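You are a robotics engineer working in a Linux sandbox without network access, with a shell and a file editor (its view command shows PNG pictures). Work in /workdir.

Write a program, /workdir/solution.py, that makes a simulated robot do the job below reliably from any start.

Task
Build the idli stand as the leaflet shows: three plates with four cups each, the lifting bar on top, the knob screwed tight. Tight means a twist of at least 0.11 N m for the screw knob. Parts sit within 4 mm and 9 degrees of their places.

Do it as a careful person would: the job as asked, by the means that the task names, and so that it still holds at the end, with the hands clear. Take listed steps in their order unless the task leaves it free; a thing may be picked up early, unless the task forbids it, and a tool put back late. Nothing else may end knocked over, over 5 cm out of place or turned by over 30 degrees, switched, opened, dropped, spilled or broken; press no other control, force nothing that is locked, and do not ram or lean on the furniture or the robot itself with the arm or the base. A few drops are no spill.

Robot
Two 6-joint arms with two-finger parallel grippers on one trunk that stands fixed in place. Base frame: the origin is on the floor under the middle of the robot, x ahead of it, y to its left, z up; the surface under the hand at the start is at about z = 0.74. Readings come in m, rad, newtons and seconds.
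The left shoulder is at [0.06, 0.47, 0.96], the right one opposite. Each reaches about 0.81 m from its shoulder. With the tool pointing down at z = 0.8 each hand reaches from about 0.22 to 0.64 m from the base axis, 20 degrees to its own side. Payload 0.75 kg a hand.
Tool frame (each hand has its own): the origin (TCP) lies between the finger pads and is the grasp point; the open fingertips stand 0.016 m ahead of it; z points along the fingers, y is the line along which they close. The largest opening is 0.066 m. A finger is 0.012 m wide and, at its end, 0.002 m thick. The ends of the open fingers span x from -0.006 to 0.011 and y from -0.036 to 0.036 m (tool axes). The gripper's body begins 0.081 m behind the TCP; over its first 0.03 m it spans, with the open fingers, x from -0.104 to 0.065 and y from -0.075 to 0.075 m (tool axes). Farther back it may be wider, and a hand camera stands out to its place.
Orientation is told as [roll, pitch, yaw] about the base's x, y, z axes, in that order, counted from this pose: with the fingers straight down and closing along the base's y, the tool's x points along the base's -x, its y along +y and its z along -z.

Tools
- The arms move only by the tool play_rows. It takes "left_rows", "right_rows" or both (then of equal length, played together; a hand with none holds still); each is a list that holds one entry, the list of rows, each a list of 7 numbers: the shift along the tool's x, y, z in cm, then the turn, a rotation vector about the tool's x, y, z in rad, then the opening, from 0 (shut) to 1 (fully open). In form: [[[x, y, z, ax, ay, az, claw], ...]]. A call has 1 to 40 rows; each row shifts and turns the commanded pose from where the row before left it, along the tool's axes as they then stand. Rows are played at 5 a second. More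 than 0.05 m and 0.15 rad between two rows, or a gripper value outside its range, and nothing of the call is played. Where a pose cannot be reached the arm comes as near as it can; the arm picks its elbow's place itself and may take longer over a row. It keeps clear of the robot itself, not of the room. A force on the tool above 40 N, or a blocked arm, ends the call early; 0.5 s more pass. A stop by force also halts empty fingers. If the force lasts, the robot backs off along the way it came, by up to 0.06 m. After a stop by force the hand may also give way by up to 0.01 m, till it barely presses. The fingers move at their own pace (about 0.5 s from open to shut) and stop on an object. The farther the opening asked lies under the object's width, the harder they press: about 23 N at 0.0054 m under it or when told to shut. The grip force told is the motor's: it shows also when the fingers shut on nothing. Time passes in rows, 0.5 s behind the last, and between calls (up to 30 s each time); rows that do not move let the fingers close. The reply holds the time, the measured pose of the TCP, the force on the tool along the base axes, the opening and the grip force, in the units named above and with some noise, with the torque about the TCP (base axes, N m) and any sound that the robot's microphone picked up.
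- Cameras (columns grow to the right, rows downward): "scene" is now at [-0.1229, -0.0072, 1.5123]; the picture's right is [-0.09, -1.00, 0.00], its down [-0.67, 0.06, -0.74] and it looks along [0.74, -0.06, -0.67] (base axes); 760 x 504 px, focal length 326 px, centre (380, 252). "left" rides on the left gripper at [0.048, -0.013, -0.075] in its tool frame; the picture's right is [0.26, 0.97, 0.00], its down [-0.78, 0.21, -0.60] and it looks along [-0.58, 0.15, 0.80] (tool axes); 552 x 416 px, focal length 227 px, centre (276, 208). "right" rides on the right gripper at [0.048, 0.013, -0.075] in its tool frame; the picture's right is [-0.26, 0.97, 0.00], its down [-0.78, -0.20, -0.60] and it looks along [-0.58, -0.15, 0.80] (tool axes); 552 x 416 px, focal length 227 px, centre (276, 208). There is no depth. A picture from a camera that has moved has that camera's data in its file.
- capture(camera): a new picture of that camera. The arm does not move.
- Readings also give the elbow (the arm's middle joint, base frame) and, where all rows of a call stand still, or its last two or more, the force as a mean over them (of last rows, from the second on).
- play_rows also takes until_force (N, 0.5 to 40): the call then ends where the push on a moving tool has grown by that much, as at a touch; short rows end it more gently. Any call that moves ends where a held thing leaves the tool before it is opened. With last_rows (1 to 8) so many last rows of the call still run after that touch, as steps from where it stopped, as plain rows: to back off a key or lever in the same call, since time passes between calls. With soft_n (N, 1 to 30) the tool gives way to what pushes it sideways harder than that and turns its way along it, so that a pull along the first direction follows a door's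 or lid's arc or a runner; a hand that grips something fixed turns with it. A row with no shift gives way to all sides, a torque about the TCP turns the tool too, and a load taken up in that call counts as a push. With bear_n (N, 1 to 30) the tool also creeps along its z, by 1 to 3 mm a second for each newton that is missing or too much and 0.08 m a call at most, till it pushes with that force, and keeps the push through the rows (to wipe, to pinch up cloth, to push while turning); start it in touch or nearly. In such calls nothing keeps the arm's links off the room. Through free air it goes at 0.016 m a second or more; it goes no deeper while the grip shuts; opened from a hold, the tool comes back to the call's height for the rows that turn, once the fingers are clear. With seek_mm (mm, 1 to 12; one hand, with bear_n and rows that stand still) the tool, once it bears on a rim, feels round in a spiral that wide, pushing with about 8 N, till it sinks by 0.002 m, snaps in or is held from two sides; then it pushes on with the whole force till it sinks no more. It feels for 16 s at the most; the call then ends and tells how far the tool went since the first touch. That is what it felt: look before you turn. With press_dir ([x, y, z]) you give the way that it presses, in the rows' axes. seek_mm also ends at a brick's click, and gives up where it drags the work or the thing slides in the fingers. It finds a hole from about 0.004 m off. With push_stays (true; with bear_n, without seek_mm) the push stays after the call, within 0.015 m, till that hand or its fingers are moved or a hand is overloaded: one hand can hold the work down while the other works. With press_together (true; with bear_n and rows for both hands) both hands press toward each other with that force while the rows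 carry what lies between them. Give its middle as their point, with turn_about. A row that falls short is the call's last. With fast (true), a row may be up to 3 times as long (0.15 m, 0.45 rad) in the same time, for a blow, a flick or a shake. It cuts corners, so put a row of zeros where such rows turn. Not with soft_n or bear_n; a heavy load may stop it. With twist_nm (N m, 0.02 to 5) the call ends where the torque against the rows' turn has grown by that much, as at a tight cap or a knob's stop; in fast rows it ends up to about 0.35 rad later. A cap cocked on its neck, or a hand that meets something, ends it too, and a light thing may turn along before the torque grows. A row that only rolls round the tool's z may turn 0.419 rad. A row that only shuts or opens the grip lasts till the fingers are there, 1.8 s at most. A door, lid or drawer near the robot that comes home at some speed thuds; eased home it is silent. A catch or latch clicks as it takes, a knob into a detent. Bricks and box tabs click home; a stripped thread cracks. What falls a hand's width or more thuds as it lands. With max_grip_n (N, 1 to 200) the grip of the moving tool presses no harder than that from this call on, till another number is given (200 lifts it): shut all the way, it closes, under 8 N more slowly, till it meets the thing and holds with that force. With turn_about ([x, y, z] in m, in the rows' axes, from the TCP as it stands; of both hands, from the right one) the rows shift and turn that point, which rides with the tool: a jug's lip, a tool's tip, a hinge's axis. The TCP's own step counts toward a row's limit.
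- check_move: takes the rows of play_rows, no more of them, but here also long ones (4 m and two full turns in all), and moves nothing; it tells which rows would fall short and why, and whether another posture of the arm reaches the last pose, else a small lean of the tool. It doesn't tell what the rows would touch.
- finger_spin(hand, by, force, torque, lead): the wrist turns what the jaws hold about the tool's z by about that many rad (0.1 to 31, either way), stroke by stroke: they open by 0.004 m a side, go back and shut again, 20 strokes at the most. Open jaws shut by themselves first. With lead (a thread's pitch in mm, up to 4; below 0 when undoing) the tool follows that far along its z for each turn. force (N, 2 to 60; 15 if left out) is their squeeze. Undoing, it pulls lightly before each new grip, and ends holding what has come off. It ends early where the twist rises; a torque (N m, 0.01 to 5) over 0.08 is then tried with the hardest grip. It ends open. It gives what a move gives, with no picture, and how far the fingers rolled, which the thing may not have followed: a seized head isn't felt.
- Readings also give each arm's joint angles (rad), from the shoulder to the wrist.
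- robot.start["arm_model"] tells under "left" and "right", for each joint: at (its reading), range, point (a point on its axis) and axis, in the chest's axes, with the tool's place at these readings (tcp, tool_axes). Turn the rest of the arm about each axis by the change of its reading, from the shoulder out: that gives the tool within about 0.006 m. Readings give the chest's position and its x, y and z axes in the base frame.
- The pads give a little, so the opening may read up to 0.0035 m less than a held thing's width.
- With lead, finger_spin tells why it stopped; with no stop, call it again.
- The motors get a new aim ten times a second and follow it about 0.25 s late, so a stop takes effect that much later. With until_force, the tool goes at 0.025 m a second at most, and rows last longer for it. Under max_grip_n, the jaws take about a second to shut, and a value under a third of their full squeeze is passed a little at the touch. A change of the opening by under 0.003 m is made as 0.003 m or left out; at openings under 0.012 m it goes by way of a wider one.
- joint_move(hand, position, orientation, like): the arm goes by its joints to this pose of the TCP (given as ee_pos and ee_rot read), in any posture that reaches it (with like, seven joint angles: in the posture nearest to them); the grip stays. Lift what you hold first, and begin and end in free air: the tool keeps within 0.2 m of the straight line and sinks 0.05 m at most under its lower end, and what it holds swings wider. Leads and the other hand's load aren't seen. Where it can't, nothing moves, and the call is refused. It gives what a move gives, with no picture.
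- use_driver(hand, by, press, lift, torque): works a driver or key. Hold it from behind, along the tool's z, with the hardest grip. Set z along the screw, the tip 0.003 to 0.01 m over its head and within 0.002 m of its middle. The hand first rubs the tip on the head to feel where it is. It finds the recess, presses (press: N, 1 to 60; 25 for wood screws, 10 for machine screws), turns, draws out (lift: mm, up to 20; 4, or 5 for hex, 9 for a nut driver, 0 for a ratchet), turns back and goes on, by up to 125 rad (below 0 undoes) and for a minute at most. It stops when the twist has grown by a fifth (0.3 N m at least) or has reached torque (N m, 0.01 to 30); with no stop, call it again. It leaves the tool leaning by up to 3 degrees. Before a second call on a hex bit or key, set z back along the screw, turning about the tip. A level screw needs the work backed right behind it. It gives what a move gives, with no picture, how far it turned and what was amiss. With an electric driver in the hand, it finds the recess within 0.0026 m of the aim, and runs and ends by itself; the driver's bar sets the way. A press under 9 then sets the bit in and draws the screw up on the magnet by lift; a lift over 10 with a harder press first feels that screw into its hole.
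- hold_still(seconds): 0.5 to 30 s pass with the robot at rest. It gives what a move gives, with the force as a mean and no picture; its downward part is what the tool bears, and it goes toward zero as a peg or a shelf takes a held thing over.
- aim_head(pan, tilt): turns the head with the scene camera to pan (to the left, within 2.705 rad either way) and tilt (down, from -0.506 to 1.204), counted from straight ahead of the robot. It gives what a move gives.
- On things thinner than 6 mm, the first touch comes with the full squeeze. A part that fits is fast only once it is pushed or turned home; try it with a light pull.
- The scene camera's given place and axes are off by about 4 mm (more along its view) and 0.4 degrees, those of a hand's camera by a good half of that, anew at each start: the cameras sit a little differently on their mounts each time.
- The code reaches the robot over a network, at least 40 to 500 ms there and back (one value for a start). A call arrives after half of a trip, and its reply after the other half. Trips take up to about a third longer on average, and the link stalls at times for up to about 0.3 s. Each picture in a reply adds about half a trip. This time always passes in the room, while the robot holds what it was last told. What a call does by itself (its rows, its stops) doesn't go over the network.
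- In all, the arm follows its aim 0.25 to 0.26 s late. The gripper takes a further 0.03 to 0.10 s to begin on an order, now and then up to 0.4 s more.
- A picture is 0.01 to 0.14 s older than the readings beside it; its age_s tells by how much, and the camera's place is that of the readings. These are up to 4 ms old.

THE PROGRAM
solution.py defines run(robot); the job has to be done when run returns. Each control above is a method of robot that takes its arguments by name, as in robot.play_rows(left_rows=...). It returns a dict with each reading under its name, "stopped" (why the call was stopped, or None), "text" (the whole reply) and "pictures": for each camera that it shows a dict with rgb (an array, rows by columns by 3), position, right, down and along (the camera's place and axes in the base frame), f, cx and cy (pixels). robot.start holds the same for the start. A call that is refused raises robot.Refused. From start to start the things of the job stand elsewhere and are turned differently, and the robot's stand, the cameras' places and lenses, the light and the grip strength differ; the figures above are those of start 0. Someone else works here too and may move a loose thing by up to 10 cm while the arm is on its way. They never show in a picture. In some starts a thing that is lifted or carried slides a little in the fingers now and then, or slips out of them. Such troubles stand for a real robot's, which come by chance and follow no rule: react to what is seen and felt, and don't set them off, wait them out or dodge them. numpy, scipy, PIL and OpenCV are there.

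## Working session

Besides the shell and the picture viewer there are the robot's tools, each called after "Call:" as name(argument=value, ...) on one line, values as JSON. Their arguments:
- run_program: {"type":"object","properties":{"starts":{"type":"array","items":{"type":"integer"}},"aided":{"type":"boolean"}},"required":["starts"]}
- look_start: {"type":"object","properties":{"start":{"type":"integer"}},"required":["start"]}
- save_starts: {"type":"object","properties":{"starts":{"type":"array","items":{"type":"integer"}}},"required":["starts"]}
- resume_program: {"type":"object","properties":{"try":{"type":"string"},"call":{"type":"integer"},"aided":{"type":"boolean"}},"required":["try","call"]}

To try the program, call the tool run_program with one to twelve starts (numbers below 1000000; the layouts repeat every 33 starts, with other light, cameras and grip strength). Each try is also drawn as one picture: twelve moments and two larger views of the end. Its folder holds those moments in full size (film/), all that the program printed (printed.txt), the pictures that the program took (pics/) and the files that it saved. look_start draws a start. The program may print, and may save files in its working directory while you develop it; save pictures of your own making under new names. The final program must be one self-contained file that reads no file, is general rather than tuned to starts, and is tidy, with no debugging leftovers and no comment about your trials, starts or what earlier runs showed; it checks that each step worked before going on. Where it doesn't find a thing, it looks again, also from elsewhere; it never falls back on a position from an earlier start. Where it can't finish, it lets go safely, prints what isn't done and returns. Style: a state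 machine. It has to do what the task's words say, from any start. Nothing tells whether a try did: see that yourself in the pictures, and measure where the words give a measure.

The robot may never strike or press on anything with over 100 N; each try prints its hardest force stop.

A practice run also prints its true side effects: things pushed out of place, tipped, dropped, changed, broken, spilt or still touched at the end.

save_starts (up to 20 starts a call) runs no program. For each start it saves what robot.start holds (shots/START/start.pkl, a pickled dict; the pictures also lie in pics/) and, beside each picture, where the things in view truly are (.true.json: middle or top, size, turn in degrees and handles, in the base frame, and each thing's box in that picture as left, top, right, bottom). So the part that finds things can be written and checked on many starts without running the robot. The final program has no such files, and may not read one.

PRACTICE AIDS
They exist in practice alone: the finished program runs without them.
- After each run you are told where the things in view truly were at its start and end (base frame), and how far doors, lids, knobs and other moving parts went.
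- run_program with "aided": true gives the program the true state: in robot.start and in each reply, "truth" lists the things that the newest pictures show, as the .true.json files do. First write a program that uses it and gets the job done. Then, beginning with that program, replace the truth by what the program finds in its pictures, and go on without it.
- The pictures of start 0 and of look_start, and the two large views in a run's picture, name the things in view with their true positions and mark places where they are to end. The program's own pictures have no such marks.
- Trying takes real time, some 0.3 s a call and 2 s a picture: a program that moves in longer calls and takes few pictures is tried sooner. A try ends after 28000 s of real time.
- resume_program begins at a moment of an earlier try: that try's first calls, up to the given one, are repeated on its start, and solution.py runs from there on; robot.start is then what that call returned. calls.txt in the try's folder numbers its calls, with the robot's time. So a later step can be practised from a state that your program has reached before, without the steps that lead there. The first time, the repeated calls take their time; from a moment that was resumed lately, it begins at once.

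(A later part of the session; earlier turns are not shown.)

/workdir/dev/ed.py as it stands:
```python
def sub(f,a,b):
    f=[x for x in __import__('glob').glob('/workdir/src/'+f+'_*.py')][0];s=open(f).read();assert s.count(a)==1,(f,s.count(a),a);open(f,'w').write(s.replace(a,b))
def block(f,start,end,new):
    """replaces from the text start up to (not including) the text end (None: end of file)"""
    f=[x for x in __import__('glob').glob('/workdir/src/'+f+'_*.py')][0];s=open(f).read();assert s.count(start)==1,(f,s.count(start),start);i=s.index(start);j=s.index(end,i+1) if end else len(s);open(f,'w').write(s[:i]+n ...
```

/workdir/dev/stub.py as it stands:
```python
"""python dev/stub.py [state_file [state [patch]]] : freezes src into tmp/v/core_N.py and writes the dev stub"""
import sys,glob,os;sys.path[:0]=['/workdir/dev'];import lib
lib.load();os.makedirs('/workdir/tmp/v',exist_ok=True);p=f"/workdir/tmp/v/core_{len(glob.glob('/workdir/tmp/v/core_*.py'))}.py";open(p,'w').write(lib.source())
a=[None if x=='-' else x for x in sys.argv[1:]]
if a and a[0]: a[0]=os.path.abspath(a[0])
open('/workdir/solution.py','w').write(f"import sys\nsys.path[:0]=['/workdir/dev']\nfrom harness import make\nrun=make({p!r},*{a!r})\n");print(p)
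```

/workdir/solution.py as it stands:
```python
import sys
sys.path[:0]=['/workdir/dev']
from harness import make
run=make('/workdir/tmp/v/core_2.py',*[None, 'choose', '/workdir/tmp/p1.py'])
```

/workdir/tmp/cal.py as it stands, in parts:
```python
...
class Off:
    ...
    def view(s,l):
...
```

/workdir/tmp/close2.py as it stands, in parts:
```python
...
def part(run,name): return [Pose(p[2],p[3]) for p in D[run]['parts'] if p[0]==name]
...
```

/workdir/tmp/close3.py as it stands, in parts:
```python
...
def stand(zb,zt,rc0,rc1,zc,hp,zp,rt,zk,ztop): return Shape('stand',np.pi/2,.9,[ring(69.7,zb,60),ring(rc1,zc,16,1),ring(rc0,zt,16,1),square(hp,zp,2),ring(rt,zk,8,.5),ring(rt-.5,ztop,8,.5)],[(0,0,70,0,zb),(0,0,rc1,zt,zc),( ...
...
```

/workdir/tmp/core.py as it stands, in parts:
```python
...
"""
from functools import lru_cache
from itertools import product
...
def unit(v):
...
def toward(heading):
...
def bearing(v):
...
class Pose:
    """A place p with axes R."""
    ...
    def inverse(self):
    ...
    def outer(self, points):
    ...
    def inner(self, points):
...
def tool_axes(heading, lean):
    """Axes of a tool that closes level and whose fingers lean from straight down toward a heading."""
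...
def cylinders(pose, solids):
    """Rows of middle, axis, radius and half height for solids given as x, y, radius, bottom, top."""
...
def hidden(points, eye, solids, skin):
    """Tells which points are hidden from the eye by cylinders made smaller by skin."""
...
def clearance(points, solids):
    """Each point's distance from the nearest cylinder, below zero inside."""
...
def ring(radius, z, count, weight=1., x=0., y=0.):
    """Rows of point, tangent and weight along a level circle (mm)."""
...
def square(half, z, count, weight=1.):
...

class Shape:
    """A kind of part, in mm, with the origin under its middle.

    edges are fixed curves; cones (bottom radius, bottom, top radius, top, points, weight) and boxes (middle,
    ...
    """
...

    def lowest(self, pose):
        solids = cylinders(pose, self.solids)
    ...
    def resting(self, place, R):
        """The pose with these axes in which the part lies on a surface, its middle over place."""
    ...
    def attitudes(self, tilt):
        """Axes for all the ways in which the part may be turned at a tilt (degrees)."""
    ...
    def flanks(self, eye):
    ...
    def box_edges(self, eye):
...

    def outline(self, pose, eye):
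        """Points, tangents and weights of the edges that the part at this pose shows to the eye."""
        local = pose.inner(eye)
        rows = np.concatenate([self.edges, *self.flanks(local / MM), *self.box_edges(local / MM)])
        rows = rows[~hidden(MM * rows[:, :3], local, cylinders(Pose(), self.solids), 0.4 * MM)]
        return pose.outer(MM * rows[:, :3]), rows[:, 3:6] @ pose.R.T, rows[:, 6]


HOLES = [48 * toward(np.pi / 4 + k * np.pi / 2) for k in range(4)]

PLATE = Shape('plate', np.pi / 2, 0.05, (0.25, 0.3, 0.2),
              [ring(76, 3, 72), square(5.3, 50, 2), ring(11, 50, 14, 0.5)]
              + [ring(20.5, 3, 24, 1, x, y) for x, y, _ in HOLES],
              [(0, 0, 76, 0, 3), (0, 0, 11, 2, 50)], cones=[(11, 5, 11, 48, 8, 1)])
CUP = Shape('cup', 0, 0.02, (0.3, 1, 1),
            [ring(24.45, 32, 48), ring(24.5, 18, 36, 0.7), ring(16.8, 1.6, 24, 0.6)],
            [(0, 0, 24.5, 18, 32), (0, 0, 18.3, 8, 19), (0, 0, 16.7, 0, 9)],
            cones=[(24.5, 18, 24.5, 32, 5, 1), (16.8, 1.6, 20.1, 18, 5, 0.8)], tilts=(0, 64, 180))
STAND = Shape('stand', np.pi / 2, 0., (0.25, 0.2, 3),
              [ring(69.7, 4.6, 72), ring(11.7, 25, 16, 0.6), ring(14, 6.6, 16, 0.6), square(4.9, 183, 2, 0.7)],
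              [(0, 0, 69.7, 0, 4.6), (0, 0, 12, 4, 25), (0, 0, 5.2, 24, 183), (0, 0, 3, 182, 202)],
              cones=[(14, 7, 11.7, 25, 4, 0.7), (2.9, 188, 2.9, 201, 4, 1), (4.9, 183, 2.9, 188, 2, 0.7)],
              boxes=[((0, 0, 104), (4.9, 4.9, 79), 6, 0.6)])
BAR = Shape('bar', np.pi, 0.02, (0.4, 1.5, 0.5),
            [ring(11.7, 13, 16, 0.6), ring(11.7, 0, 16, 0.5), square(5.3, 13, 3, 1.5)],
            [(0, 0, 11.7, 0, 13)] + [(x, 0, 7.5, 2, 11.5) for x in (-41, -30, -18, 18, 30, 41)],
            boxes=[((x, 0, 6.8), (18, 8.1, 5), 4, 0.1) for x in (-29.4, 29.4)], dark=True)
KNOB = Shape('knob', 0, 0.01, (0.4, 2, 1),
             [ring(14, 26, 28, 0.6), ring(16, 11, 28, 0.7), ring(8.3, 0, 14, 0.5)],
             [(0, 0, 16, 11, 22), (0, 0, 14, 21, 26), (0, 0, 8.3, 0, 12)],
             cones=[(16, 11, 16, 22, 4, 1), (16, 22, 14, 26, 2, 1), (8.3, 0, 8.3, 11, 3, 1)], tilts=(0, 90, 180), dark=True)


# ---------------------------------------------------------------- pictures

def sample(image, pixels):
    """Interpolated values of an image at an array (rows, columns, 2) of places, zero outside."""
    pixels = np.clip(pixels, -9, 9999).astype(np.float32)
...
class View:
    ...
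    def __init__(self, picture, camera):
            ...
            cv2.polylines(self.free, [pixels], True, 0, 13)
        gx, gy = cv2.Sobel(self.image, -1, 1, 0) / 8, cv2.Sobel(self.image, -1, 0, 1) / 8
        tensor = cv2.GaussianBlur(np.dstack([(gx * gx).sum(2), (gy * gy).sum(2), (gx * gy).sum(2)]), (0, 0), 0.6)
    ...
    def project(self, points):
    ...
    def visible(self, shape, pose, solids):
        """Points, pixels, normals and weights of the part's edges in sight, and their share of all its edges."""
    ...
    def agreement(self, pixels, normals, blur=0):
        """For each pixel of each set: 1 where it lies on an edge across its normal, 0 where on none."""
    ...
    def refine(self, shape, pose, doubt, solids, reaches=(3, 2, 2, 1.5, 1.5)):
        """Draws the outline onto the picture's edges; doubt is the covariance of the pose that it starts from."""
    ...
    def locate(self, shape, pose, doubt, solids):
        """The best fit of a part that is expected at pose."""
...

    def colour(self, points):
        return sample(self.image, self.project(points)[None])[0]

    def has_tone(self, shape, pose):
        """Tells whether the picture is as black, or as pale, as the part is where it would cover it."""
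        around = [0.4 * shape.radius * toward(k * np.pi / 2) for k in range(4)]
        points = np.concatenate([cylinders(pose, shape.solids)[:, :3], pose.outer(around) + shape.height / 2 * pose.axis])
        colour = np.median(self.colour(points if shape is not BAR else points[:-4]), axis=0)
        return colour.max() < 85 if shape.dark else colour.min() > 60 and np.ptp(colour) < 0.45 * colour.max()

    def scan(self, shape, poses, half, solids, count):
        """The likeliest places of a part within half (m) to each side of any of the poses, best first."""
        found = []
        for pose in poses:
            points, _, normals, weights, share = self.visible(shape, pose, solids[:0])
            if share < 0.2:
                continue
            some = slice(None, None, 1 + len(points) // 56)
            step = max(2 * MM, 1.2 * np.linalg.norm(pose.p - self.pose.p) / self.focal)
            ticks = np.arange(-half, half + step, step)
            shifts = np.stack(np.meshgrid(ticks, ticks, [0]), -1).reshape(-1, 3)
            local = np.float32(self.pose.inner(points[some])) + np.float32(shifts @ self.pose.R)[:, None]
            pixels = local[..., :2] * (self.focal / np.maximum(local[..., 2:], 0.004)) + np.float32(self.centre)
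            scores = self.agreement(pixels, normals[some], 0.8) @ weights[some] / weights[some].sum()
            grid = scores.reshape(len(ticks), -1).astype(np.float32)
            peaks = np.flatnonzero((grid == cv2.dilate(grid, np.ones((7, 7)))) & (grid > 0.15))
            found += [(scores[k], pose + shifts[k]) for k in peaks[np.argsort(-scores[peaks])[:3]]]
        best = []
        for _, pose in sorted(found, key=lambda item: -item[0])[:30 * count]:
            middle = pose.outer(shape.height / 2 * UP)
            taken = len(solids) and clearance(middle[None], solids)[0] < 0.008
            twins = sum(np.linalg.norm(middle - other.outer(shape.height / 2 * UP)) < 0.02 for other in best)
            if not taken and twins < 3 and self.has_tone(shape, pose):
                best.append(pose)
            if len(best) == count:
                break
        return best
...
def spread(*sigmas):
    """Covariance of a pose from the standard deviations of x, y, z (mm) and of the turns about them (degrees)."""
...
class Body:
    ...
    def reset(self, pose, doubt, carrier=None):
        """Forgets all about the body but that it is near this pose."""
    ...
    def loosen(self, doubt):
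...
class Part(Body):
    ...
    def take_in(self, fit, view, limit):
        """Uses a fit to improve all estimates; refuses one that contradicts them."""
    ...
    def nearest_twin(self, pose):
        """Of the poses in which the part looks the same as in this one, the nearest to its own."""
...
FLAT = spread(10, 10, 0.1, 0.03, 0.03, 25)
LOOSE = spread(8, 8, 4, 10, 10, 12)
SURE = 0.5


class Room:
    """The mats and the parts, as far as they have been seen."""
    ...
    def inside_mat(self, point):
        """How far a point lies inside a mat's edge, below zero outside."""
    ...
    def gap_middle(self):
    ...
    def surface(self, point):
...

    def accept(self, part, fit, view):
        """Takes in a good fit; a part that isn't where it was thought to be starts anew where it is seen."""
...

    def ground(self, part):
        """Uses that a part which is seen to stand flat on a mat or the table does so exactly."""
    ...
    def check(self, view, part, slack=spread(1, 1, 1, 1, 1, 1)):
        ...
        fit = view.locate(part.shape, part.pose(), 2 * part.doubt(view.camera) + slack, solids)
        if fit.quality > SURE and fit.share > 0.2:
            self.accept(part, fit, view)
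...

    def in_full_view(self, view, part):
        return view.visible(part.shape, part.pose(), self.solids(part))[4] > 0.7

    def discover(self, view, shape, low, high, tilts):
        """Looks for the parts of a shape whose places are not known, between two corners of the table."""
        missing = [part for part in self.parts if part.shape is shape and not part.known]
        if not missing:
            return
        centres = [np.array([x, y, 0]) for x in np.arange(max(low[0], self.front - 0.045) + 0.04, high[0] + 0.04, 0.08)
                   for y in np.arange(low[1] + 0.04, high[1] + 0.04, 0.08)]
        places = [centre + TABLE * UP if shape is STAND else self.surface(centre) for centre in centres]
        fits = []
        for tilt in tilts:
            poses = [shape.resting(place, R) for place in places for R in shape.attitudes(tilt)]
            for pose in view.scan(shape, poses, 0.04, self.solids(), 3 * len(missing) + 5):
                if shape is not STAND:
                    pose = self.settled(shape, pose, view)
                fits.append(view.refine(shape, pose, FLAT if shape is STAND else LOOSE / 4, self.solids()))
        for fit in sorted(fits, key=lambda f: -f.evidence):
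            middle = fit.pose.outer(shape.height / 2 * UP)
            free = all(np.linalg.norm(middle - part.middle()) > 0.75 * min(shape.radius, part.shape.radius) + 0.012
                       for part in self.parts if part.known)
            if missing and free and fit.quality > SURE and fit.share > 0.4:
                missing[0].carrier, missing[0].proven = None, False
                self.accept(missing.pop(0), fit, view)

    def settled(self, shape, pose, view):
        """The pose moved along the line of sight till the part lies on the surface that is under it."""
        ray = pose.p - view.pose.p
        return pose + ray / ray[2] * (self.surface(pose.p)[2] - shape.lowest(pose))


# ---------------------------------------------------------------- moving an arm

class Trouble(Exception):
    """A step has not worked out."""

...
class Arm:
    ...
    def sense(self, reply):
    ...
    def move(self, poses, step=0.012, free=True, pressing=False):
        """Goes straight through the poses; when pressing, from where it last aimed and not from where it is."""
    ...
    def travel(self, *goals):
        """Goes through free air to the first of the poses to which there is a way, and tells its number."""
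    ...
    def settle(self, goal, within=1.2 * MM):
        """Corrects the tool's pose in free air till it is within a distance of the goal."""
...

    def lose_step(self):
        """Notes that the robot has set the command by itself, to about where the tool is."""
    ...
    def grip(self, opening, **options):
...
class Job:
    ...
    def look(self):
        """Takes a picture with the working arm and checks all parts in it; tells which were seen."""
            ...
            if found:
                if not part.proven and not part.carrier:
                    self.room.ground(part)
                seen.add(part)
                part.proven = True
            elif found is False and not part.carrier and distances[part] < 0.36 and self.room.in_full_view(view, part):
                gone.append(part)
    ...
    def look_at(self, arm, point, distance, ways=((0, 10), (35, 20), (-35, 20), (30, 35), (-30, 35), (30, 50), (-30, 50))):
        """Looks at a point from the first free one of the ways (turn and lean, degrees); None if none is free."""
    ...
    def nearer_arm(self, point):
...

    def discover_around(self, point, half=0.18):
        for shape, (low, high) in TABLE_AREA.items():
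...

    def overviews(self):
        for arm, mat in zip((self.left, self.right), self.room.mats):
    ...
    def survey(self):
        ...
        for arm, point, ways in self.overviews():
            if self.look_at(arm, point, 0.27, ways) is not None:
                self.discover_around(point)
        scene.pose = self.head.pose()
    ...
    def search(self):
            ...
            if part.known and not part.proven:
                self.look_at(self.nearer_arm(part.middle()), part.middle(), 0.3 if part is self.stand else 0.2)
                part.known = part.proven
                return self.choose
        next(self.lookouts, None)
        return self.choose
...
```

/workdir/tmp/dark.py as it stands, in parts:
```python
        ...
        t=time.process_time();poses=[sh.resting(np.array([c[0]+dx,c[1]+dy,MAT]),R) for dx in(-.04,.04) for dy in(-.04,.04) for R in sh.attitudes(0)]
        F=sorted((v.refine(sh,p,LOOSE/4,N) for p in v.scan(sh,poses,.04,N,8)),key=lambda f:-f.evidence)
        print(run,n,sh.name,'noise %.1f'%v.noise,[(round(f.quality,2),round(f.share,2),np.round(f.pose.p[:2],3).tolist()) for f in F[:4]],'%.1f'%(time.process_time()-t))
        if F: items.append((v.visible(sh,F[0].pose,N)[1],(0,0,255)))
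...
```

View /workdir/tmp/a.png

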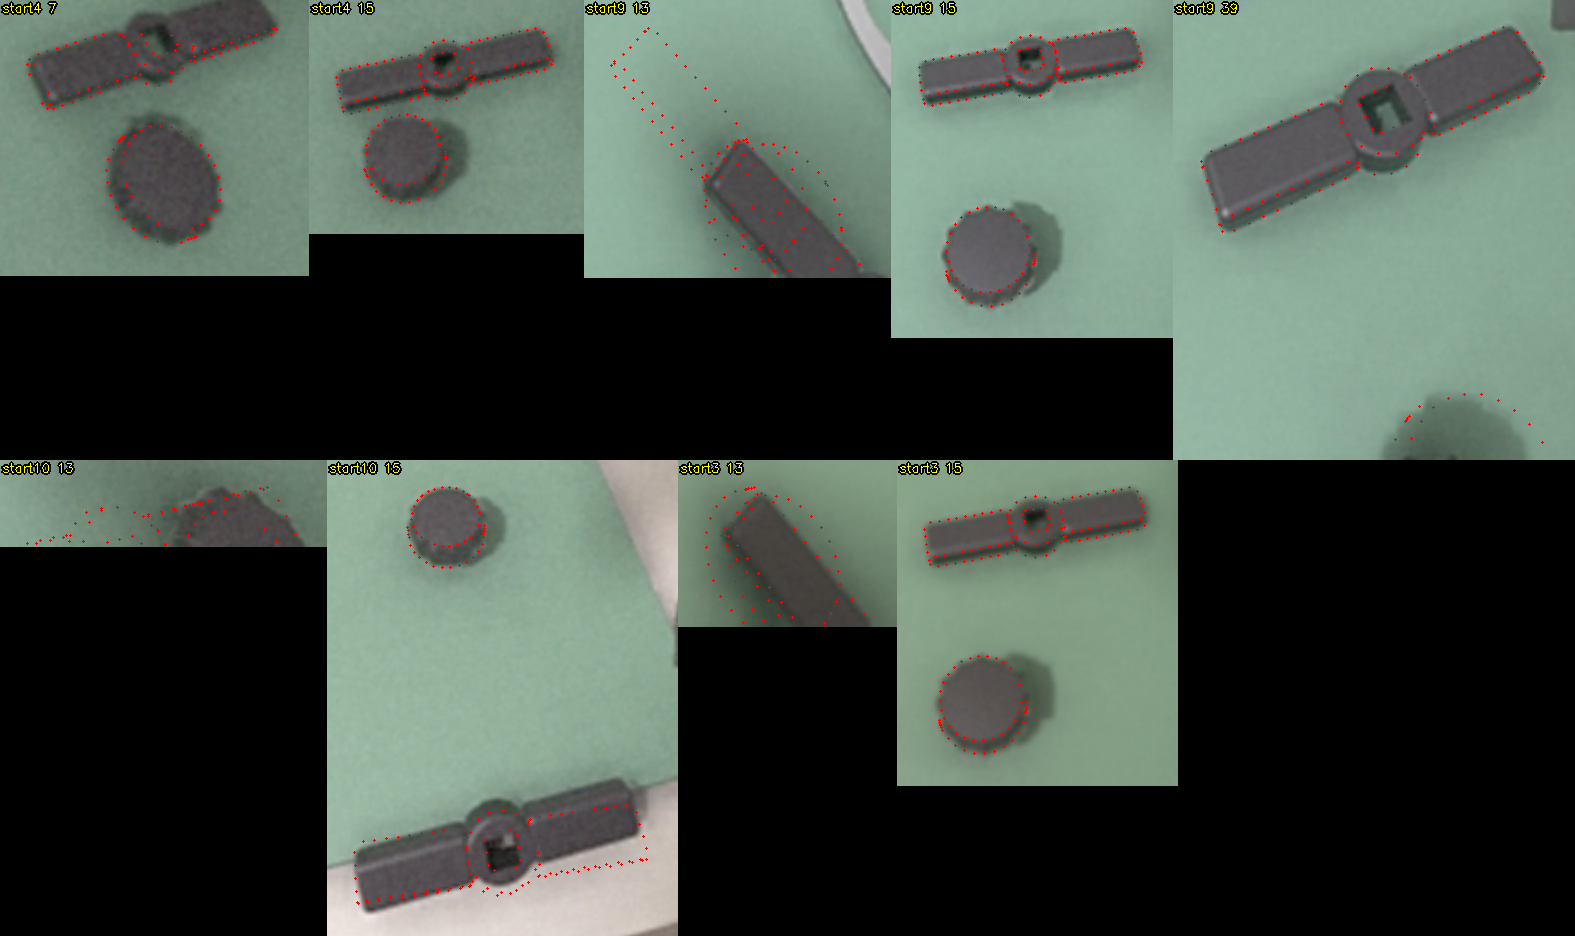

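```bash
cd /workdir && cat > tmp/e.py <<'EOF'
import sys;sys.path[:0]=['/workdir/dev']
from ed import *
# --- shapes: silhouettes for black parts, own thresholds
block('b',"class Shape:","    def lowest(",'''@dataclass(eq=False)
class Shape:
    """A kind of part, in mm, with the origin under its middle."""

    name: str
    period: float       # the turn after which it looks the same, 0 if it is round
    mass: float
    edges: list         # fixed curves
    solids: list        # x, y, radius, bottom, top of cylinders that hide edges and have to be kept clear of
    slop: tuple         # how far a fit may be off for want of a better model: mm, tilt and turn in degrees
    sure: float         # the quality from which on a fit counts
    cones: list = ()    # bottom radius, bottom, top radius, top, points, weight
    boxes: list = ()    # middle, half sizes, spacing of points, weight of inner edges
    tilts: tuple = (0,)
    dark: bool = False

    def __post_init__(self):
        self.edges, self.solids = np.concatenate(self.edges), MM * np.array(self.solids, float)
        self.height = self.solids[:, 4].max()
        self.radius = (np.hypot(*self.solids[:, :2].T) + self.solids[:, 2]).max()

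''')
block('b',"    def outline(self, pose, eye):",None,'''    def outline(self, pose, eye):
        """Points, tangents and weights of the edges that the part at this pose shows to the eye."""
        local, solids = pose.inner(eye), cylinders(Pose(), self.solids)
        rows = np.concatenate([self.edges, *self.flanks(local / MM)])
        if self.dark:
            rays = unit(MM * rows[:, :3] - local)
            behind, aside = MM * rows[:, :3] + 0.03 * rays, 1.8 * MM * unit(np.cross(rays, rows[:, 3:6]))
            rows[hidden(behind + aside, local, solids, 0) & hidden(behind - aside, local, solids, 0), 6] *= 0.15
        rows = np.concatenate([rows, *self.box_edges(local / MM)])
        rows = rows[~hidden(MM * rows[:, :3], local, solids, 0.4 * MM)]
        return pose.outer(MM * rows[:, :3]), rows[:, 3:6] @ pose.R.T, rows[:, 6]


HOLES = [48 * toward(np.pi / 4 + k * np.pi / 2) for k in range(4)]

STAND = Shape('stand', np.pi / 2, 0, slop=(0.25, 0.2, 3), sure=0.45,
              edges=[ring(69.7, 4.6, 72), ring(11.7, 25, 16, 0.6), ring(14, 6.6, 16, 0.6), square(4.9, 183, 2, 0.7)],
              solids=[(0, 0, 69.7, 0, 4.6), (0, 0, 12, 4, 25), (0, 0, 5.2, 24, 183), (0, 0, 3, 182, 202)],
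              cones=[(14, 7, 11.7, 25, 4, 0.7), (2.9, 188, 2.9, 201, 4, 1), (4.9, 183, 2.9, 188, 2, 0.7)],
              boxes=[((0, 0, 104), (4.9, 4.9, 79), 6, 0.6)])
PLATE = Shape('plate', np.pi / 2, 0.05, slop=(0.25, 0.3, 0.2), sure=0.5,
              edges=[ring(76, 3, 72), square(5.3, 50, 2), ring(11, 50, 14, 0.5)] + [ring(20.5, 3, 24, 1, x, y) for x, y, _ in HOLES],
              solids=[(0, 0, 76, 0, 3), (0, 0, 11, 2, 50)],
              cones=[(11, 5, 11, 48, 8, 1)])
CUP = Shape('cup', 0, 0.02, slop=(0.3, 1, 1), sure=0.56, tilts=(0, 64, 180),
            edges=[ring(24.45, 32, 48), ring(24.5, 18, 36, 0.7), ring(16.8, 1.6, 24, 0.6)],
            solids=[(0, 0, 24.5, 18, 32), (0, 0, 18.3, 8, 19), (0, 0, 16.7, 0, 9)],
            cones=[(24.5, 18, 24.5, 32, 5, 1), (16.8, 1.6, 20.1, 18, 5, 0.8)])
BAR = Shape('bar', np.pi, 0.02, slop=(0.4, 2, 0.5), sure=0.42, dark=True,
            edges=[ring(11.7, 13, 20), ring(11.7, 0, 20), square(5.3, 13, 3, 2)],
            solids=[(0, 0, 11.7, 0, 13)] + [(x, 0, 7.5, 2, 11.5) for x in (-41, -32, -23, -14, 14, 23, 32, 41)],
            boxes=[((x, 0, 6.8), (18, 8.1, 5), 3.5, 0.1) for x in (-29.4, 29.4)])
KNOB = Shape('knob', 0, 0.01, slop=(0.4, 2, 1), sure=0.45, tilts=(0, 70, 180), dark=True,
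             edges=[ring(14, 26, 32), ring(16, 22, 32), ring(16, 11, 32), ring(8.3, 0, 16, 0.7)],
             solids=[(0, 0, 16, 11, 22), (0, 0, 14, 21, 26), (0, 0, 8.3, 0, 12)],
             cones=[(16, 11, 16, 22, 4, 1), (16, 22, 14, 26, 2, 1), (8.3, 0, 8.3, 11, 3, 1)])
''')
sub('a',"from functools import lru_cache","from dataclasses import dataclass\nfrom functools import lru_cache")
# --- vision
block('c',"    def colour(self, points):",None,'''    def colour(self, points):
        return sample(self.image, self.project(points)[None])[0]

    def has_tone(self, shape, pose):
        """Tells whether the picture is as black, or as pale, as the part is where it would cover it."""
        around = [0.4 * shape.radius * toward(k * np.pi / 2) + 0.7 * shape.height * UP for k in range(4) if shape is not BAR]
        points = np.r_[cylinders(pose, shape.solids)[:, :3], pose.outer(np.reshape(around, (-1, 3)))]
        colours = self.colour(points)
        if shape.dark:
            return np.mean(colours.max(1) < 95) > 0.75
        return np.mean((colours.min(1) > 45) & (np.ptp(colours, axis=1) < 0.45 * colours.max(1))) > 0.4

    def scan(self, shape, poses, half, count):
        """The likeliest places of a part within half (m) to each side of any of the poses, best first."""
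        found = []
        for pose in poses:
            step = max(2 * MM, 1.2 * np.linalg.norm(pose.p - self.pose.p) / self.focal)
            ticks = np.arange(-half, half + step, step)
            shifts = np.stack(np.meshgrid(ticks, ticks, [0]), -1).reshape(-1, 3)
            middles = self.project(pose.outer(shape.height / 2 * UP) + shifts)[None]
            worth_it = (sample(self.blacks if shape.dark else self.free, middles)[0] > 0.5)
            if not worth_it.any():
                continue
            points, _, normals, weights, share = self.visible(shape, pose + shifts[worth_it].mean(0), [])
            if share < 0.2:
                continue
            some, scores = slice(None, None, 1 + len(points) // 56), np.zeros(len(shifts), np.float32)
            offsets = shifts[worth_it] - shifts[worth_it].mean(0)
            local = np.float32(self.pose.inner(points[some])) + np.float32(offsets @ self.pose.R)[:, None]
            pixels = local[..., :2] * (self.focal / np.maximum(local[..., 2:], 0.004)) + np.float32(self.centre)
            scores[worth_it] = self.agreement(pixels, normals[some], 0.8) @ weights[some] / weights[some].sum()
            grid = scores.reshape(len(ticks), -1)
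            peaks = np.flatnonzero((grid == cv2.dilate(grid, np.ones((7, 7)))) & (grid > 0.12))
            found += [(scores[k], pose + shifts[k]) for k in peaks[np.argsort(-scores[peaks])[:3]]]
        return [pose for _, pose in sorted(found, key=lambda item: -item[0])[:count]]
''')
sub('c',"        gx, gy = cv2.Sobel","        self.blacks = cv2.dilate(self.free * (self.image.max(2) < 85), np.ones((7, 7)))\n        gx, gy = cv2.Sobel")
# --- room
block('e',"LOOSE = spread(","class Room:",'''LOOSE = spread(8, 8, 4, 10, 10, 12)
PROOF = 0.13


''')
block('e',"    def accept(self, part, fit, view):","    def ground(",'''    def rests(self, shape, pose):
        """Tells whether a part at this pose would lie on the table or a mat."""
        inside = self.inside_mat(pose.p)
        low, high = MAT if inside > shape.radius else TABLE, MAT if inside > -shape.radius else TABLE
        return low - 0.006 < shape.lowest(pose) < high + 0.006

    def is_vacant(self, shape, pose, solids):
        """Tells whether a part could be at this pose without being in the leaflet or in another part."""
        points = pose.outer([0.15 * shape.height * UP, 0.5 * shape.height * UP])
        in_leaflet = pose.p[0] > self.back + 0.04 and abs(pose.p[1] - self.gap_middle()) < 0.16
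        return not in_leaflet and (not len(solids) or clearance(points, solids).min() > 0.007)

    def accept(self, part, fit, view):
        """Takes in a good fit.  A part that isn't where it was thought to be starts anew where it is seen."""
        if not (part.known and part.take_in(fit, view, 35)):
            seen = view.camera.pose() @ view.pose.inverse() @ fit.pose
            if part is self.stand:
                seen = Pose([*seen.p[:2], TABLE], rz(seen.yaw))
            elif part.known and not part.carrier and self.rests(part.shape, part.pose()) and not self.rests(part.shape, seen):
                return False
            part.reset(part.nearest_twin(seen) if part.known else seen, FLAT if part is self.stand else LOOSE, part.carrier)
            part.known = True
            part.take_in(fit, view, 35)
        view.pose = view.camera.pose()
        if not part.proven and view.camera.carrier and fit.quality > part.shape.sure + PROOF and fit.share > 0.5:
            part.proven = np.linalg.norm(part.pose().p - view.pose.p) < 0.3
            if part.proven and not part.carrier:
                self.ground(part)
        return True

''')
block('e',"        if fit.quality > SURE and fit.share > 0.2:","    def in_full_view","""        return fit.quality > part.shape.sure and fit.share > 0.2 and self.accept(part, fit, view)

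""")
block('e',"    def discover(self","    def settled(",'''    def discover(self, view, shape, low, high, tilts):
        """Looks for the parts of a shape whose places are not known, between two corners of the table."""
        missing = [part for part in self.parts if part.shape is shape and not part.known]
        if not missing:
            return
        centres = [np.array([x, y, TABLE]) for x in np.arange(max(low[0], self.front - 0.06) + 0.04, high[0] + 0.04, 0.08)
                   for y in np.arange(low[1] + 0.04, high[1] + 0.04, 0.08)]
        places = [centre if shape is STAND else self.surface(centre) for centre in centres
                  if not view.camera.carrier or np.linalg.norm(centre - view.pose.p) < 0.31 + shape.radius]
        fits = [fit for tilt in tilts for fit in self.candidates(view, shape, places, tilt, 2 * len(missing) + 4)]
        for fit in sorted(fits, key=lambda fit: 0.25 * (fit.pose.tilt > 0.6) - fit.evidence):
            good = fit.quality > shape.sure + 0.04 and fit.share > 0.45 and self.rests(shape, fit.pose)
            if missing and good and view.has_tone(shape, fit.pose) and self.is_vacant(shape, fit.pose, self.solids()):
                missing[0].carrier, missing[0].proven = None, False
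                self.accept(missing.pop(0), fit, view)

    def candidates(self, view, shape, places, tilt, count):
        """Fits of a shape that lies at a tilt (degrees) near one of the places."""
        solids, middles = self.solids(), np.zeros((0, 3))
        for pose in view.scan(shape, [shape.resting(place, R) for place in places for R in shape.attitudes(tilt)], 0.04, 30 * count):
            pose = pose if shape is STAND else self.settled(shape, pose, view)
            middle = pose.outer(shape.height / 2 * UP)
            twins = np.sum(np.linalg.norm(middles - middle, axis=1) < 0.02)
            if len(middles) < count and twins < 3 and view.has_tone(shape, pose) and self.is_vacant(shape, pose, solids):
                middles = np.r_[middles, [middle]]
                if shape is STAND:
                    yield view.refine(shape, pose, FLAT, solids)
                elif view.camera.carrier and abs(self.inside_mat(pose.p)) < shape.radius and not twins:
                    yield view.locate(shape, pose, spread(4, 4, 3, 12, 12, 6), solids)
                else:
                    yield view.refine(shape, pose, LOOSE / 4, solids)

''')
# --- job
sub('h',"""                if not part.proven and not part.carrier:
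                    self.room.ground(part)
                seen.add(part)
                part.proven = True
""","""                seen.add(part)
""")
sub('h',"distances[part] < 0.36 and","distances[part] < 0.3 and")
block('h',"    def discover_around(","    def overviews(",'''    def discover_around(self, point, half=0.18, anywhere=True):
        for shape, (low, high) in TABLE_AREA.items():
            low, high = ((0.2, -0.6), (0.85, 0.6)) if anywhere else (low, high)
            self.room.discover(self.view, shape, np.maximum(point[:2] - half, low), np.minimum(point[:2] + half, high),
                               shape.tilts if anywhere else shape.tilts[:2])

''')
sub('h',"""            if self.look_at(arm, point, 0.27, ways) is not None:
                self.discover_around(point)""","""            if self.look_at(arm, point, 0.27, ways) is not None:
                self.discover_around(point, 0.22, anywhere=False)""")
sub('h',"""                self.look_at(self.nearer_arm(part.middle()), part.middle(), 0.3 if part is self.stand else 0.2)
                part.known = part.proven
                return self.choose
""","""                point = part.middle()
                seen = self.look_at(self.nearer_arm(point), point, 0.28 if part is self.stand else 0.2)
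                if not part.proven:
                    part.known = False
                    if seen is not None:
                        self.room.discover(self.view, part.shape, point - 0.04, point + 0.04, part.shape.tilts)
                    part.proven = part.known
                return self.choose
""")
sub('f',"    def lose_step(self):",'''    def roll(self, angle, step, **options):
        """Turns the tool about its own axis; tells whether the turn was stopped."""
        count = 1 + int(abs(angle) / step)
        rows = [[0.] * 5 + [angle / count, self.opening / 0.066]] * count
        reply = self.sense(self.robot.play_rows(**{self.side + '_rows': [rows]}, **options))
        self.command = self.command + self.chain.sign * angle * np.eye(6)[5]
        self.way[5] = self.chain.sign * np.sign(angle)
        if reply['stopped']:
            self.lose_step()
        return reply['stopped']

    def lose_step(self):''')
EOF
python tmp/e.py; sed -i 's/v.scan(sh,poses,.04,N,8)/v.scan(sh,poses,.04,8)/; s/round(f.quality,2),round(f.share,2)/round(float(f.quality),2),round(float(f.share),2),bool(v.has_tone(sh,f.pose))/; s/F\[:4\]/F[:2]/' tmp/dark.py; (cd tmp; python dark.py | cut -c1-150)
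cat > tmp/p2.py <<'EOF'
def tighten(s):
    arm,knob=s.use(s.right),s.room.knob
    def rep(t): r=robot.last;C.log(t,'q5 %.3f cmd %.3f'%(arm.wrist.q[5],arm.command[5]),'T',r['right_wrist_torque'],'F',r['right_ft_force'],'gap',r['right_finger_gap'],'z %.4f'%(arm.pose().p[2]-.74),r['stopped'],[(t['name'][5:],t['yaw'],t['centre']) for t in robot.truth if 'stand' in t['name'] or 'bar' in t['name'] or 'knob' in t['name']])
    h=C.bearing(knob.pose().p-arm.chain.shoulder);R=C.tool_axes(h,0);arm.opening=.046
    tool=lambda R:C.Pose(knob.pose().outer(.018*C.UP)+.010*C.UP,R)
    arm.travel(tool(R)+(.025*C.UP-.04*C.toward(h)));s.look()
    arm.move([tool(R)+.003*C.UP],.006);arm.settle(tool(R),.0015);s.look()
    for k in range(8):
        arm.roll(-2.3-arm.wrist.q[5],.4);knob.loosen(C.spread(.3,.3,1,1,1,1));s.look();C.log('knob',(knob.pose().p-s.stand.pose().p)*1e3,knob.pose().tilt/C.DEG)
        arm.settle(tool(C.rz(arm.pose().yaw)@C.DOWN@C.rz(np.pi)) if 0 else tool(C.tool_axes(C.bearing(-arm.pose().R[:,0]),0)),.0012)
        arm.grip(0,max_grip_n=12);rep('grip')
        for j in range(4):
            st=arm.roll(1.15,.12,twist_nm=.14);rep('roll')
            if st: break
        if st:
            C.log(robot.last['text'][-300:]);arm.sense(robot.hold_still(seconds=.5));rep('hold')
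            for j in range(8): arm.roll(.012,.12);rep('more')
            break
        arm.grip(.046)
    arm.grip(.05);rep('open');knob.loosen(C.spread(.3,.3,1,1,1,1));s.look();C.log('knob',(knob.pose().p-s.stand.pose().p)*1e3,knob.pose().tilt/C.DEG)
    arm.move([arm.pose()+(.02*C.UP-.03*C.toward(h))]);s.look();rep('end')
    return s.finish
tighten.__name__='tighten';C.Job.tighten=tighten
EOF
python dev/stub.py runs/014_start9/state_222.pkl tighten /workdir/tmp/p2.py
```

```text
014_start4 7 bar noise 2.0 [(0.39, 0.69, True, [0.388, 0.207]), (0.27, 0.75, True, [0.386, 0.208])] 0.4
014_start4 7 knob noise 2.0 [(0.6, 1.0, True, [0.347, 0.232]), (0.26, 0.37, True, [0.396, 0.192])] 0.1
014_start4 15 bar noise 2.0 [(0.36, 1.0, True, [0.388, 0.206]), (0.32, 1.0, True, [0.387, 0.206])] 0.4
014_start4 15 knob noise 2.0 [(0.51, 1.0, True, [0.345, 0.232]), (0.34, 1.0, True, [0.342, 0.225])] 0.1
014_start9 13 bar noise 1.0 [(0.07, 0.49, True, [0.451, 0.164]), (0.05, 0.68, True, [0.486, 0.145])] 0.3
014_start9 13 knob noise 1.0 [(0.3, 0.65, True, [0.439, 0.183]), (0.06, 1.0, True, [0.483, 0.176])] 0.0
014_start9 15 bar noise 1.0 [(0.45, 1.0, True, [0.452, 0.151]), (0.3, 1.0, True, [0.453, 0.151])] 0.4
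014_start9 15 knob noise 1.0 [(0.56, 1.0, True, [0.374, 0.181]), (0.41, 1.0, True, [0.375, 0.173])] 0.1
014_start9 39 bar noise 1.1 [(0.63, 1.0, True, [0.45, 0.152]), (0.36, 1.0, True, [0.45, 0.151])] 0.4
014_start9 39 knob noise 1.1 [(0.13, 1.0, True, [0.444, 0.127]), (0.12, 1.0, True, [0.439, 0.183])] 0.1
013_start10 13 bar noise 1.6 [] 0.1
013_start10 13 knob noise 1.6 [] 0.0
013_start10 15 bar noise 1.5 [(0.43, 1.0, True, [0.316, 0.164]), (0.27, 1.0, True, [0.315, 0.164])] 0.4
013_start10 15 knob noise 1.5 [(0.68, 1.0, True, [0.434, 0.155]), (0.32, 1.0, True, [0.43, 0.148])] 0.1
013_start3 13 bar noise 0.8 [(0.15, 0.72, False, [0.386, 0.248]), (0.13, 0.77, False, [0.386, 0.251])] 0.2
013_start3 13 knob noise 0.8 [(0.31, 0.65, True, [0.377, 0.243])] 0.0
013_start3 15 bar noise 0.8 [(0.37, 1.0, True, [0.39, 0.211]), (0.37, 1.0, True, [0.39, 0.211])] 0.4
013_start3 15 knob noise 0.8 [(0.53, 1.0, True, [0.317, 0.247]), (0.08, 1.0, True, [0.378, 0.242])] 0.0
/workdir/tmp/v/core_3.py
```

Call:
resume_program(try="014_start9", call=222, aided=true)

```text
start 9: the program ran to its end; ended at 802 s after 97 calls; force stops 0; side effects: none; picture: runs/015_start9/film.png
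truly, at the start (base frame, m): idli stand middle [0.521, -0.046, 0.841], turned 86.0 degrees; idli plate middle [0.637, 0.381, 0.774], turned 160.0 degrees; idli cup middle [0.447, -0.321, 0.765], turned -39.0 degrees; idli cup middle [0.302, -0.193, 0.761], turned -99.0 degrees; idli cup middle [0.367, -0.362, 0.765], turned -90.0 degrees; idli cup middle [0.449, -0.216, 0.765], turned 132.0 degrees; idli plate middle [0.581, 0.147, 0.774], turned -79.0 degrees; idli cup middle [0.339, -0.446, 0.756], turned -44.0 degrees; idli cup middle [0.523, -0.446, 0.756], turned -180.0 degrees; idli cup middle [0.555, -0.195, 0.765], turned 175.0 degrees; idli cup middle [0.534, -0.287, 0.765], turned -105.0 degrees; idli plate middle [0.409, 0.319, 0.774], turned -68.0 degrees; idli cup middle [0.303, -0.29, 0.761], turned -14.0 degrees; idli cup middle [0.635, -0.199, 0.765], turned -11.0 degrees; idli cup middle [0.607, -0.28, 0.765], turned -90.0 degrees; idli cup middle [0.671, -0.445, 0.756], turned 100.0 degrees
truly, at the end (base frame, m): idli stand middle [0.385, -0.056, 0.841], turned 31.0 degrees; idli plate middle [0.385, -0.056, 0.891], turned 121.0 degrees; idli cup middle [0.447, -0.321, 0.765], turned -39.0 degrees; idli cup middle [0.302, -0.193, 0.761], turned -99.0 degrees; idli cup middle [0.367, -0.362, 0.765], turned -90.0 degrees; idli cup middle [0.449, -0.216, 0.765], turned 132.0 degrees; idli plate middle [0.385, -0.056, 0.791], turned -142.0 degrees; idli cup middle [0.339, -0.446, 0.756], turned -44.0 degrees; idli cup middle [0.523, -0.446, 0.756], turned -180.0 degrees; idli cup middle [0.555, -0.195, 0.765], turned 175.0 degrees; idli cup middle [0.534, -0.287, 0.765], turned -105.0 degrees; idli plate middle [0.385, -0.057, 0.841], turned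 -149.0 degrees; idli cup middle [0.303, -0.29, 0.761], turned -14.0 degrees; idli cup middle [0.635, -0.199, 0.765], turned -11.0 degrees; idli cup middle [0.607, -0.28, 0.765], turned -90.0 degrees; idli cup middle [0.671, -0.445, 0.756], turned 100.0 degrees
seated 5 tight False troubles 0
```

```bash
cd /workdir && grep -v "      move" runs/015_start9/log.txt | cut -c1-190
```

```text
 225    604    look r P3:76 b4?:35/2.0 K5:70 C7:88 C14:80 C6:78 C8:81/1.3
 229    611    look r P3:76 B4:77/1.3 K5:68/1.4 C7:87/1.3 C6:82 C8:75
 231    613    look r P3:66 B4:67 K5:58/1.7 C13:59/1.3 c15?:49/1.6
 231    613 knob [ -0.122   0.887 193.687] 2.754193824479837
 234    619 grip q5 -2.278 cmd -2.278 T [0.09, -0.05, 0.02] F [0.5, -0.8, -1.1] gap 0.031 z 0.2217 None [('stand', 51.0, [0.385, -0.056, 0.841])]
 235    622 roll q5 -1.134 cmd -1.128 T [0.07, -0.05, -0.02] F [0.2, 1.1, -0.2] gap 0.031 z 0.2231 None [('stand', 51.0, [0.385, -0.056, 0.841])]
 236    625 roll q5 0.018 cmd 0.022 T [-0.15, 0.02, 0.02] F [4.4, 6.6, 2.1] gap 0.0311 z 0.2231 None [('stand', 51.0, [0.385, -0.056, 0.841])]
 237    627 roll q5 1.165 cmd 1.172 T [-0.08, -0.01, 0.01] F [3.6, 4.8, -1.9] gap 0.0306 z 0.2219 None [('stand', 51.0, [0.385, -0.056, 0.841])]
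 238    630 roll q5 2.318 cmd 2.322 T [0.1, -0.09, 0.0] F [-0.8, -2.0, -6.5] gap 0.0306 z 0.2222 None [('stand', 50.0, [0.385, -0.058, 0.841])]
 241    635    look r P3:71/1.5 B4:74/2.2 K5:60 c13?:44 c15?:52
 241    635 knob [ -0.287   0.662 193.969] 3.43848039124459
 246    644 grip q5 -2.302 cmd -2.302 T [0.1, -0.09, 0.04] F [-0.5, -0.3, -1.9] gap 0.0311 z 0.2216 None [('stand', 50.0, [0.385, -0.058, 0.841])]
 247    646 roll q5 -1.160 cmd -1.152 T [0.07, -0.14, 0.03] F [-3.7, -5.9, -9.8] gap 0.0311 z 0.2219 None [('stand', 49.0, [0.385, -0.058, 0.841])]
 248    649 roll q5 -0.003 cmd -0.002 T [-0.12, 0.05, 0.03] F [-3.4, -2.4, -6.3] gap 0.031 z 0.2230 None [('stand', 48.0, [0.385, -0.059, 0.841])]
 249    653 roll q5 1.144 cmd 1.148 T [-0.24, 0.11, 0.04] F [0.9, 2.6, 0.0] gap 0.031 z 0.2227 None [('stand', 48.0, [0.385, -0.058, 0.841])]
 250    656 roll q5 2.296 cmd 2.298 T [0.13, -0.15, 0.02] F [-0.8, 1.0, -2.5] gap 0.031 z 0.2227 None [('stand', 48.0, [0.385, -0.059, 0.841])]
 253    660    look r P3:74 B4:75/2.4 K5:69/2.4 C7:76 c13?:54/4.8 c15?:42
 253    660 knob [ -0.679   0.417 192.763] 4.117739157088686
 256    666 grip q5 -2.294 cmd -2.293 T [-0.08, 0.09, 0.03] F [0.5, -0.1, 7.2] gap 0.0317 z 0.2182 None [('stand', 48.0, [0.385, -0.059, 0.841])]
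 257    669 roll q5 -1.142 cmd -1.143 T [-0.17, 0.07, 0.04] F [3.4, 1.7, 6.7] gap 0.0315 z 0.2181 None [('stand', 48.0, [0.385, -0.059, 0.841])]
 258    672 roll q5 0.000 cmd 0.007 T [0.07, -0.03, 0.0] F [-0.9, -0.5, 7.1] gap 0.0317 z 0.2178 None [('stand', 48.0, [0.385, -0.059, 0.841])]
 259    675 roll q5 1.156 cmd 1.157 T [0.11, -0.08, 0.07] F [-3.3, -5.3, 1.3] gap 0.0317 z 0.2177 None [('stand', 48.0, [0.385, -0.059, 0.841])]
 260    678 roll q5 2.302 cmd 2.307 T [0.06, -0.04, -0.01] F [-0.9, -2.6, 4.8] gap 0.0317 z 0.2175 None [('stand', 48.0, [0.385, -0.059, 0.841])]
 263    682    look r P3:72 B4:72/1.6 K5:63 c13?:54 c15?:43/1.3
 263    682 knob [ -0.587   0.253 192.715] 4.886491527201246
 268    690 grip q5 -2.298 cmd -2.301 T [0.16, -0.12, 0.01] F [-4.6, -7.2, -2.1] gap 0.0313 z 0.2215 None [('stand', 48.0, [0.385, -0.059, 0.841])]
 269    693 roll q5 -1.158 cmd -1.151 T [0.05, -0.01, 0.05] F [-2.7, -3.9, 0.4] gap 0.0313 z 0.2212 None [('stand', 48.0, [0.385, -0.058, 0.841])]
 270    696 roll q5 -0.001 cmd -0.001 T [-0.21, 0.19, -0.02] F [2.0, 2.1, 6.2] gap 0.0313 z 0.2211 None [('stand', 48.0, [0.385, -0.058, 0.841])]
 271    699 roll q5 1.142 cmd 1.149 T [-0.1, 0.09, 0.04] F [2.2, 1.8, 5.9] gap 0.0313 z 0.2205 None [('stand', 48.0, [0.385, -0.058, 0.841])]
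 272    702 roll q5 2.298 cmd 2.299 T [-0.17, 0.08, 0.06] F [-0.3, -0.1, 1.4] gap 0.0313 z 0.2205 None [('stand', 48.0, [0.385, -0.058, 0.841])]
 275    706    look r P3:63 B4:73/1.8 K5:67/1.3 C13:57 c15?:45/1.4
 275    706 knob [ -0.601   0.26  191.713] 5.1258371985478846
 277    710 grip q5 -2.297 cmd -2.303 T [0.16, -0.15, 0.02] F [-1.0, -1.4, -2.6] gap 0.0306 z 0.2204 None [('stand', 48.0, [0.385, -0.058, 0.841])]
 278    713 roll q5 -1.161 cmd -1.153 T [-0.06, -0.04, 0.03] F [2.6, 5.6, 0.4] gap 0.0306 z 0.2202 None [('stand', 48.0, [0.385, -0.058, 0.841])]
 279    716 roll q5 -0.006 cmd -0.003 T [-0.03, -0.09, 0.03] F [2.1, 5.1, -0.3] gap 0.0306 z 0.2201 None [('stand', 48.0, [0.385, -0.058, 0.841])]
 280    718 roll q5 1.143 cmd 1.147 T [-0.06, 0.02, 0.05] F [0.4, 2.3, -0.5] gap 0.0306 z 0.2202 None [('stand', 46.0, [0.386, -0.059, 0.841])]
 281    721 roll q5 2.289 cmd 2.297 T [0.02, -0.04, 0.04] F [-2.1, -1.8, -4.8] gap 0.0306 z 0.2204 None [('stand', 43.0, [0.386, -0.06, 0.841])]
 284    726    look r P3:65/2.2 B4:78/3.5 K5:66/2.8 C7:69 c13?:46/1.3 c15?:46/1.6
 284    726 knob [ -1.07   -0.401 191.18 ] 7.604971381917462
 287    732 grip q5 -2.281 cmd -2.284 T [0.12, -0.1, 0.01] F [-0.9, -2.3, -2.8] gap 0.0311 z 0.2191 None [('stand', 43.0, [0.386, -0.06, 0.841])]
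 288    735 roll q5 -1.132 cmd -1.134 T [0.08, -0.08, 0.01] F [0.1, -0.2, -2.8] gap 0.0311 z 0.2195 None [('stand', 42.0, [0.386, -0.061, 0.841])]
 289    738 roll q5 0.013 cmd 0.016 T [-0.07, -0.08, 0.03] F [2.2, 1.7, -0.2] gap 0.0311 z 0.2196 None [('stand', 40.0, [0.385, -0.062, 0.841])]
 290    741 roll q5 1.161 cmd 1.166 T [-0.01, -0.08, 0.02] F [1.0, -1.5, -1.0] gap 0.0311 z 0.2196 None [('stand', 40.0, [0.385, -0.062, 0.841])]
 291    744 roll q5 2.320 cmd 2.316 T [-0.14, 0.05, 0.02] F [0.1, -0.3, -0.4] gap 0.0311 z 0.2196 None [('stand', 38.0, [0.384, -0.06, 0.841])]
 294    749    look r P3:62/3.3 B4:76/3.4 K5:68/2.2 c13?:52/3.8 c15?:48
 294    749 knob [ -1.709  -0.991 191.01 ] 7.752629777434429
 298    756 grip q5 -2.295 cmd -2.294 T [0.2, -0.04, 0.03] F [-3.5, -6.2, -0.5] gap 0.0311 z 0.2193 None [('stand', 38.0, [0.383, -0.061, 0.841])]
 299    759 roll q5 -1.150 cmd -1.144 T [-0.23, 0.24, 0.07] F [-0.7, -1.1, 10.9] gap 0.0311 z 0.2194 None [('stand', 38.0, [0.384, -0.06, 0.841])]
 300    762 roll q5 0.004 cmd 0.006 T [-0.23, 0.12, 0.0] F [-4.0, -2.5, 8.3] gap 0.0311 z 0.2198 None [('stand', 37.0, [0.384, -0.059, 0.842])]
 301    764 roll q5 1.148 cmd 1.156 T [-0.03, -0.05, 0.06] F [-6.9, -2.7, -0.6] gap 0.0311 z 0.2185 None [('stand', 34.0, [0.383, -0.056, 0.841])]
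 302    767 roll q5 2.303 cmd 2.306 T [0.14, -0.09, 0.04] F [-2.6, -0.7, 0.0] gap 0.0311 z 0.2189 None [('stand', 34.0, [0.383, -0.057, 0.841])]
 305    772    look r P3:65/5.6 B4:72/6.4 K5:72/4.0 C13:60 c15?:43/1.9
 305    772 knob [ -3.535   2.755 190.771] 11.535075388529506
 309    779 grip q5 -2.285 cmd -2.287 T [0.1, -0.17, 0.01] F [-0.3, 1.1, -3.1] gap 0.031 z 0.2194 None [('stand', 34.0, [0.383, -0.056, 0.841])]
 310    782 roll q5 -1.146 cmd -1.137 T [0.02, -0.12, 0.02] F [-1.4, -1.1, -1.4] gap 0.031 z 0.2196 None [('stand', 33.0, [0.384, -0.057, 0.841])]
 311    785 roll q5 0.013 cmd 0.013 T [-0.12, 0.06, 0.02] F [-1.0, -1.6, -2.1] gap 0.0304 z 0.2199 None [('stand', 33.0, [0.384, -0.056, 0.841])]
 312    787 roll q5 1.161 cmd 1.163 T [0.05, -0.02, 0.02] F [-3.6, -1.8, -4.0] gap 0.0304 z 0.2201 None [('stand', 32.0, [0.384, -0.056, 0.841])]
 313    790 roll q5 2.311 cmd 2.313 T [0.02, 0.1, 0.04] F [-0.7, 1.2, -0.9] gap 0.0304 z 0.2207 None [('stand', 31.0, [0.384, -0.057, 0.842])]
 315    792 open q5 2.317 cmd 2.313 T [0.12, -0.13, 0.03] F [0.1, 0.3, -2.5] gap 0.0504 z 0.2212 None [('stand', 31.0, [0.385, -0.056, 0.841])]
 316    792    look r P3:65/2.3 B4:92/7.8 K5:69/3.1 c7?:47/1.6 c15?:44
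 316    792 knob [ -3.479   2.225 189.185] 8.411045116821919
 318    795    look r P3:87 B4:80/4.0 K5:64/1.7 c13?:35 C7:71/1.5 c15?:38/2.0
 318    795 end q5 2.318 cmd 2.314 T [-0.11, 0.04, -0.07] F [5.5, 7.8, 1.7] gap 0.0504 z 0.2421 None [('stand', 31.0, [0.385, -0.056, 0.841])]
 319    802 finish -> None cpu 0.1 
```

```bash
cd /workdir && cat > tmp/p2.py <<'EOF'
def tighten(s):
    arm,knob=s.use(s.right),s.room.knob
    def rep(t): r=robot.last;C.log(t,'q5 %.3f cmd %.3f'%(arm.wrist.q[5],arm.command[5]),'T',r['right_wrist_torque'],'F',r['right_ft_force'],'gap',r['right_finger_gap'],'z %.4f'%(arm.pose().p[2]-.74),r['stopped'],[(t['yaw'],t['centre']) for t in robot.truth if 'stand' in t['name'] or 'bar' in t['name'] or 'knob' in t['name']])
    def look():
        z=knob.local.p[2];knob.reset(s.stand.pose()@C.Pose([0,0,z]),C.spread(.2,.2,1,.5,.5,1),s.stand);s.stand.loosen(C.spread(1,1,0,0,0,3));s.look();C.log('knob',knob.local.p*1e3,'bar',s.room.bar.local.p*1e3,'stand',s.stand.pose().p,s.stand.pose().yaw/C.DEG)
    for seat in s.seats[:4]:
        seat.part.reset(s.stand.pose()@C.Pose(seat.local.p,seat.part.local.R),C.spread(.3,.3,.4,.3,.3,4),s.stand)
    s.stand.loosen(C.spread(3,3,0,0,0,8))
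    h=C.bearing(knob.pose().p-arm.chain.shoulder);R=C.tool_axes(h,0);arm.opening=.046
    tool=lambda R:C.Pose(s.stand.pose().p+(knob.local.p[2]+.028)*C.UP,R)
    here=lambda:tool(C.tool_axes(C.bearing(-arm.pose().R[:,0]),0))
    arm.travel(tool(R)+(.025*C.UP-.04*C.toward(h)));look()
    arm.move([tool(R)+.003*C.UP],.006);arm.settle(tool(R),.0015);look()
    arm.roll(1.6,.4);look()
    for k in range(8):
        arm.roll(-1.6-arm.wrist.q[5],.4);look()
        arm.settle(here(),.001)
        arm.grip(0,max_grip_n=12);rep('grip')
        for j in range(4):
            st=arm.roll(.8,.1,twist_nm=.12);rep('roll')
            if st: break
        if st:
            C.log(robot.last['text'][-300:]);arm.sense(robot.hold_still(seconds=.5));rep('hold')
            for j in range(10): arm.roll(.012,.12);rep('more')
            break
        arm.grip(.046)
    arm.grip(.05);rep('open');look()
    arm.move([arm.pose()+(.02*C.UP-.03*C.toward(h))]);s.look();rep('end')
    return s.finish
tighten.__name__='tighten';C.Job.tighten=tighten
EOF
cp runs/015_start9/state_end.pkl runs/015_start9/state_319.pkl; tail -2 runs/015_start9/calls.txt | cut -c1-100; python dev/stub.py runs/015_start9/state_319.pkl tighten /workdir/tmp/p2.py
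```

```text
318 795.4 s capture
319 801.7 s play_rows
/workdir/tmp/v/core_4.py
```

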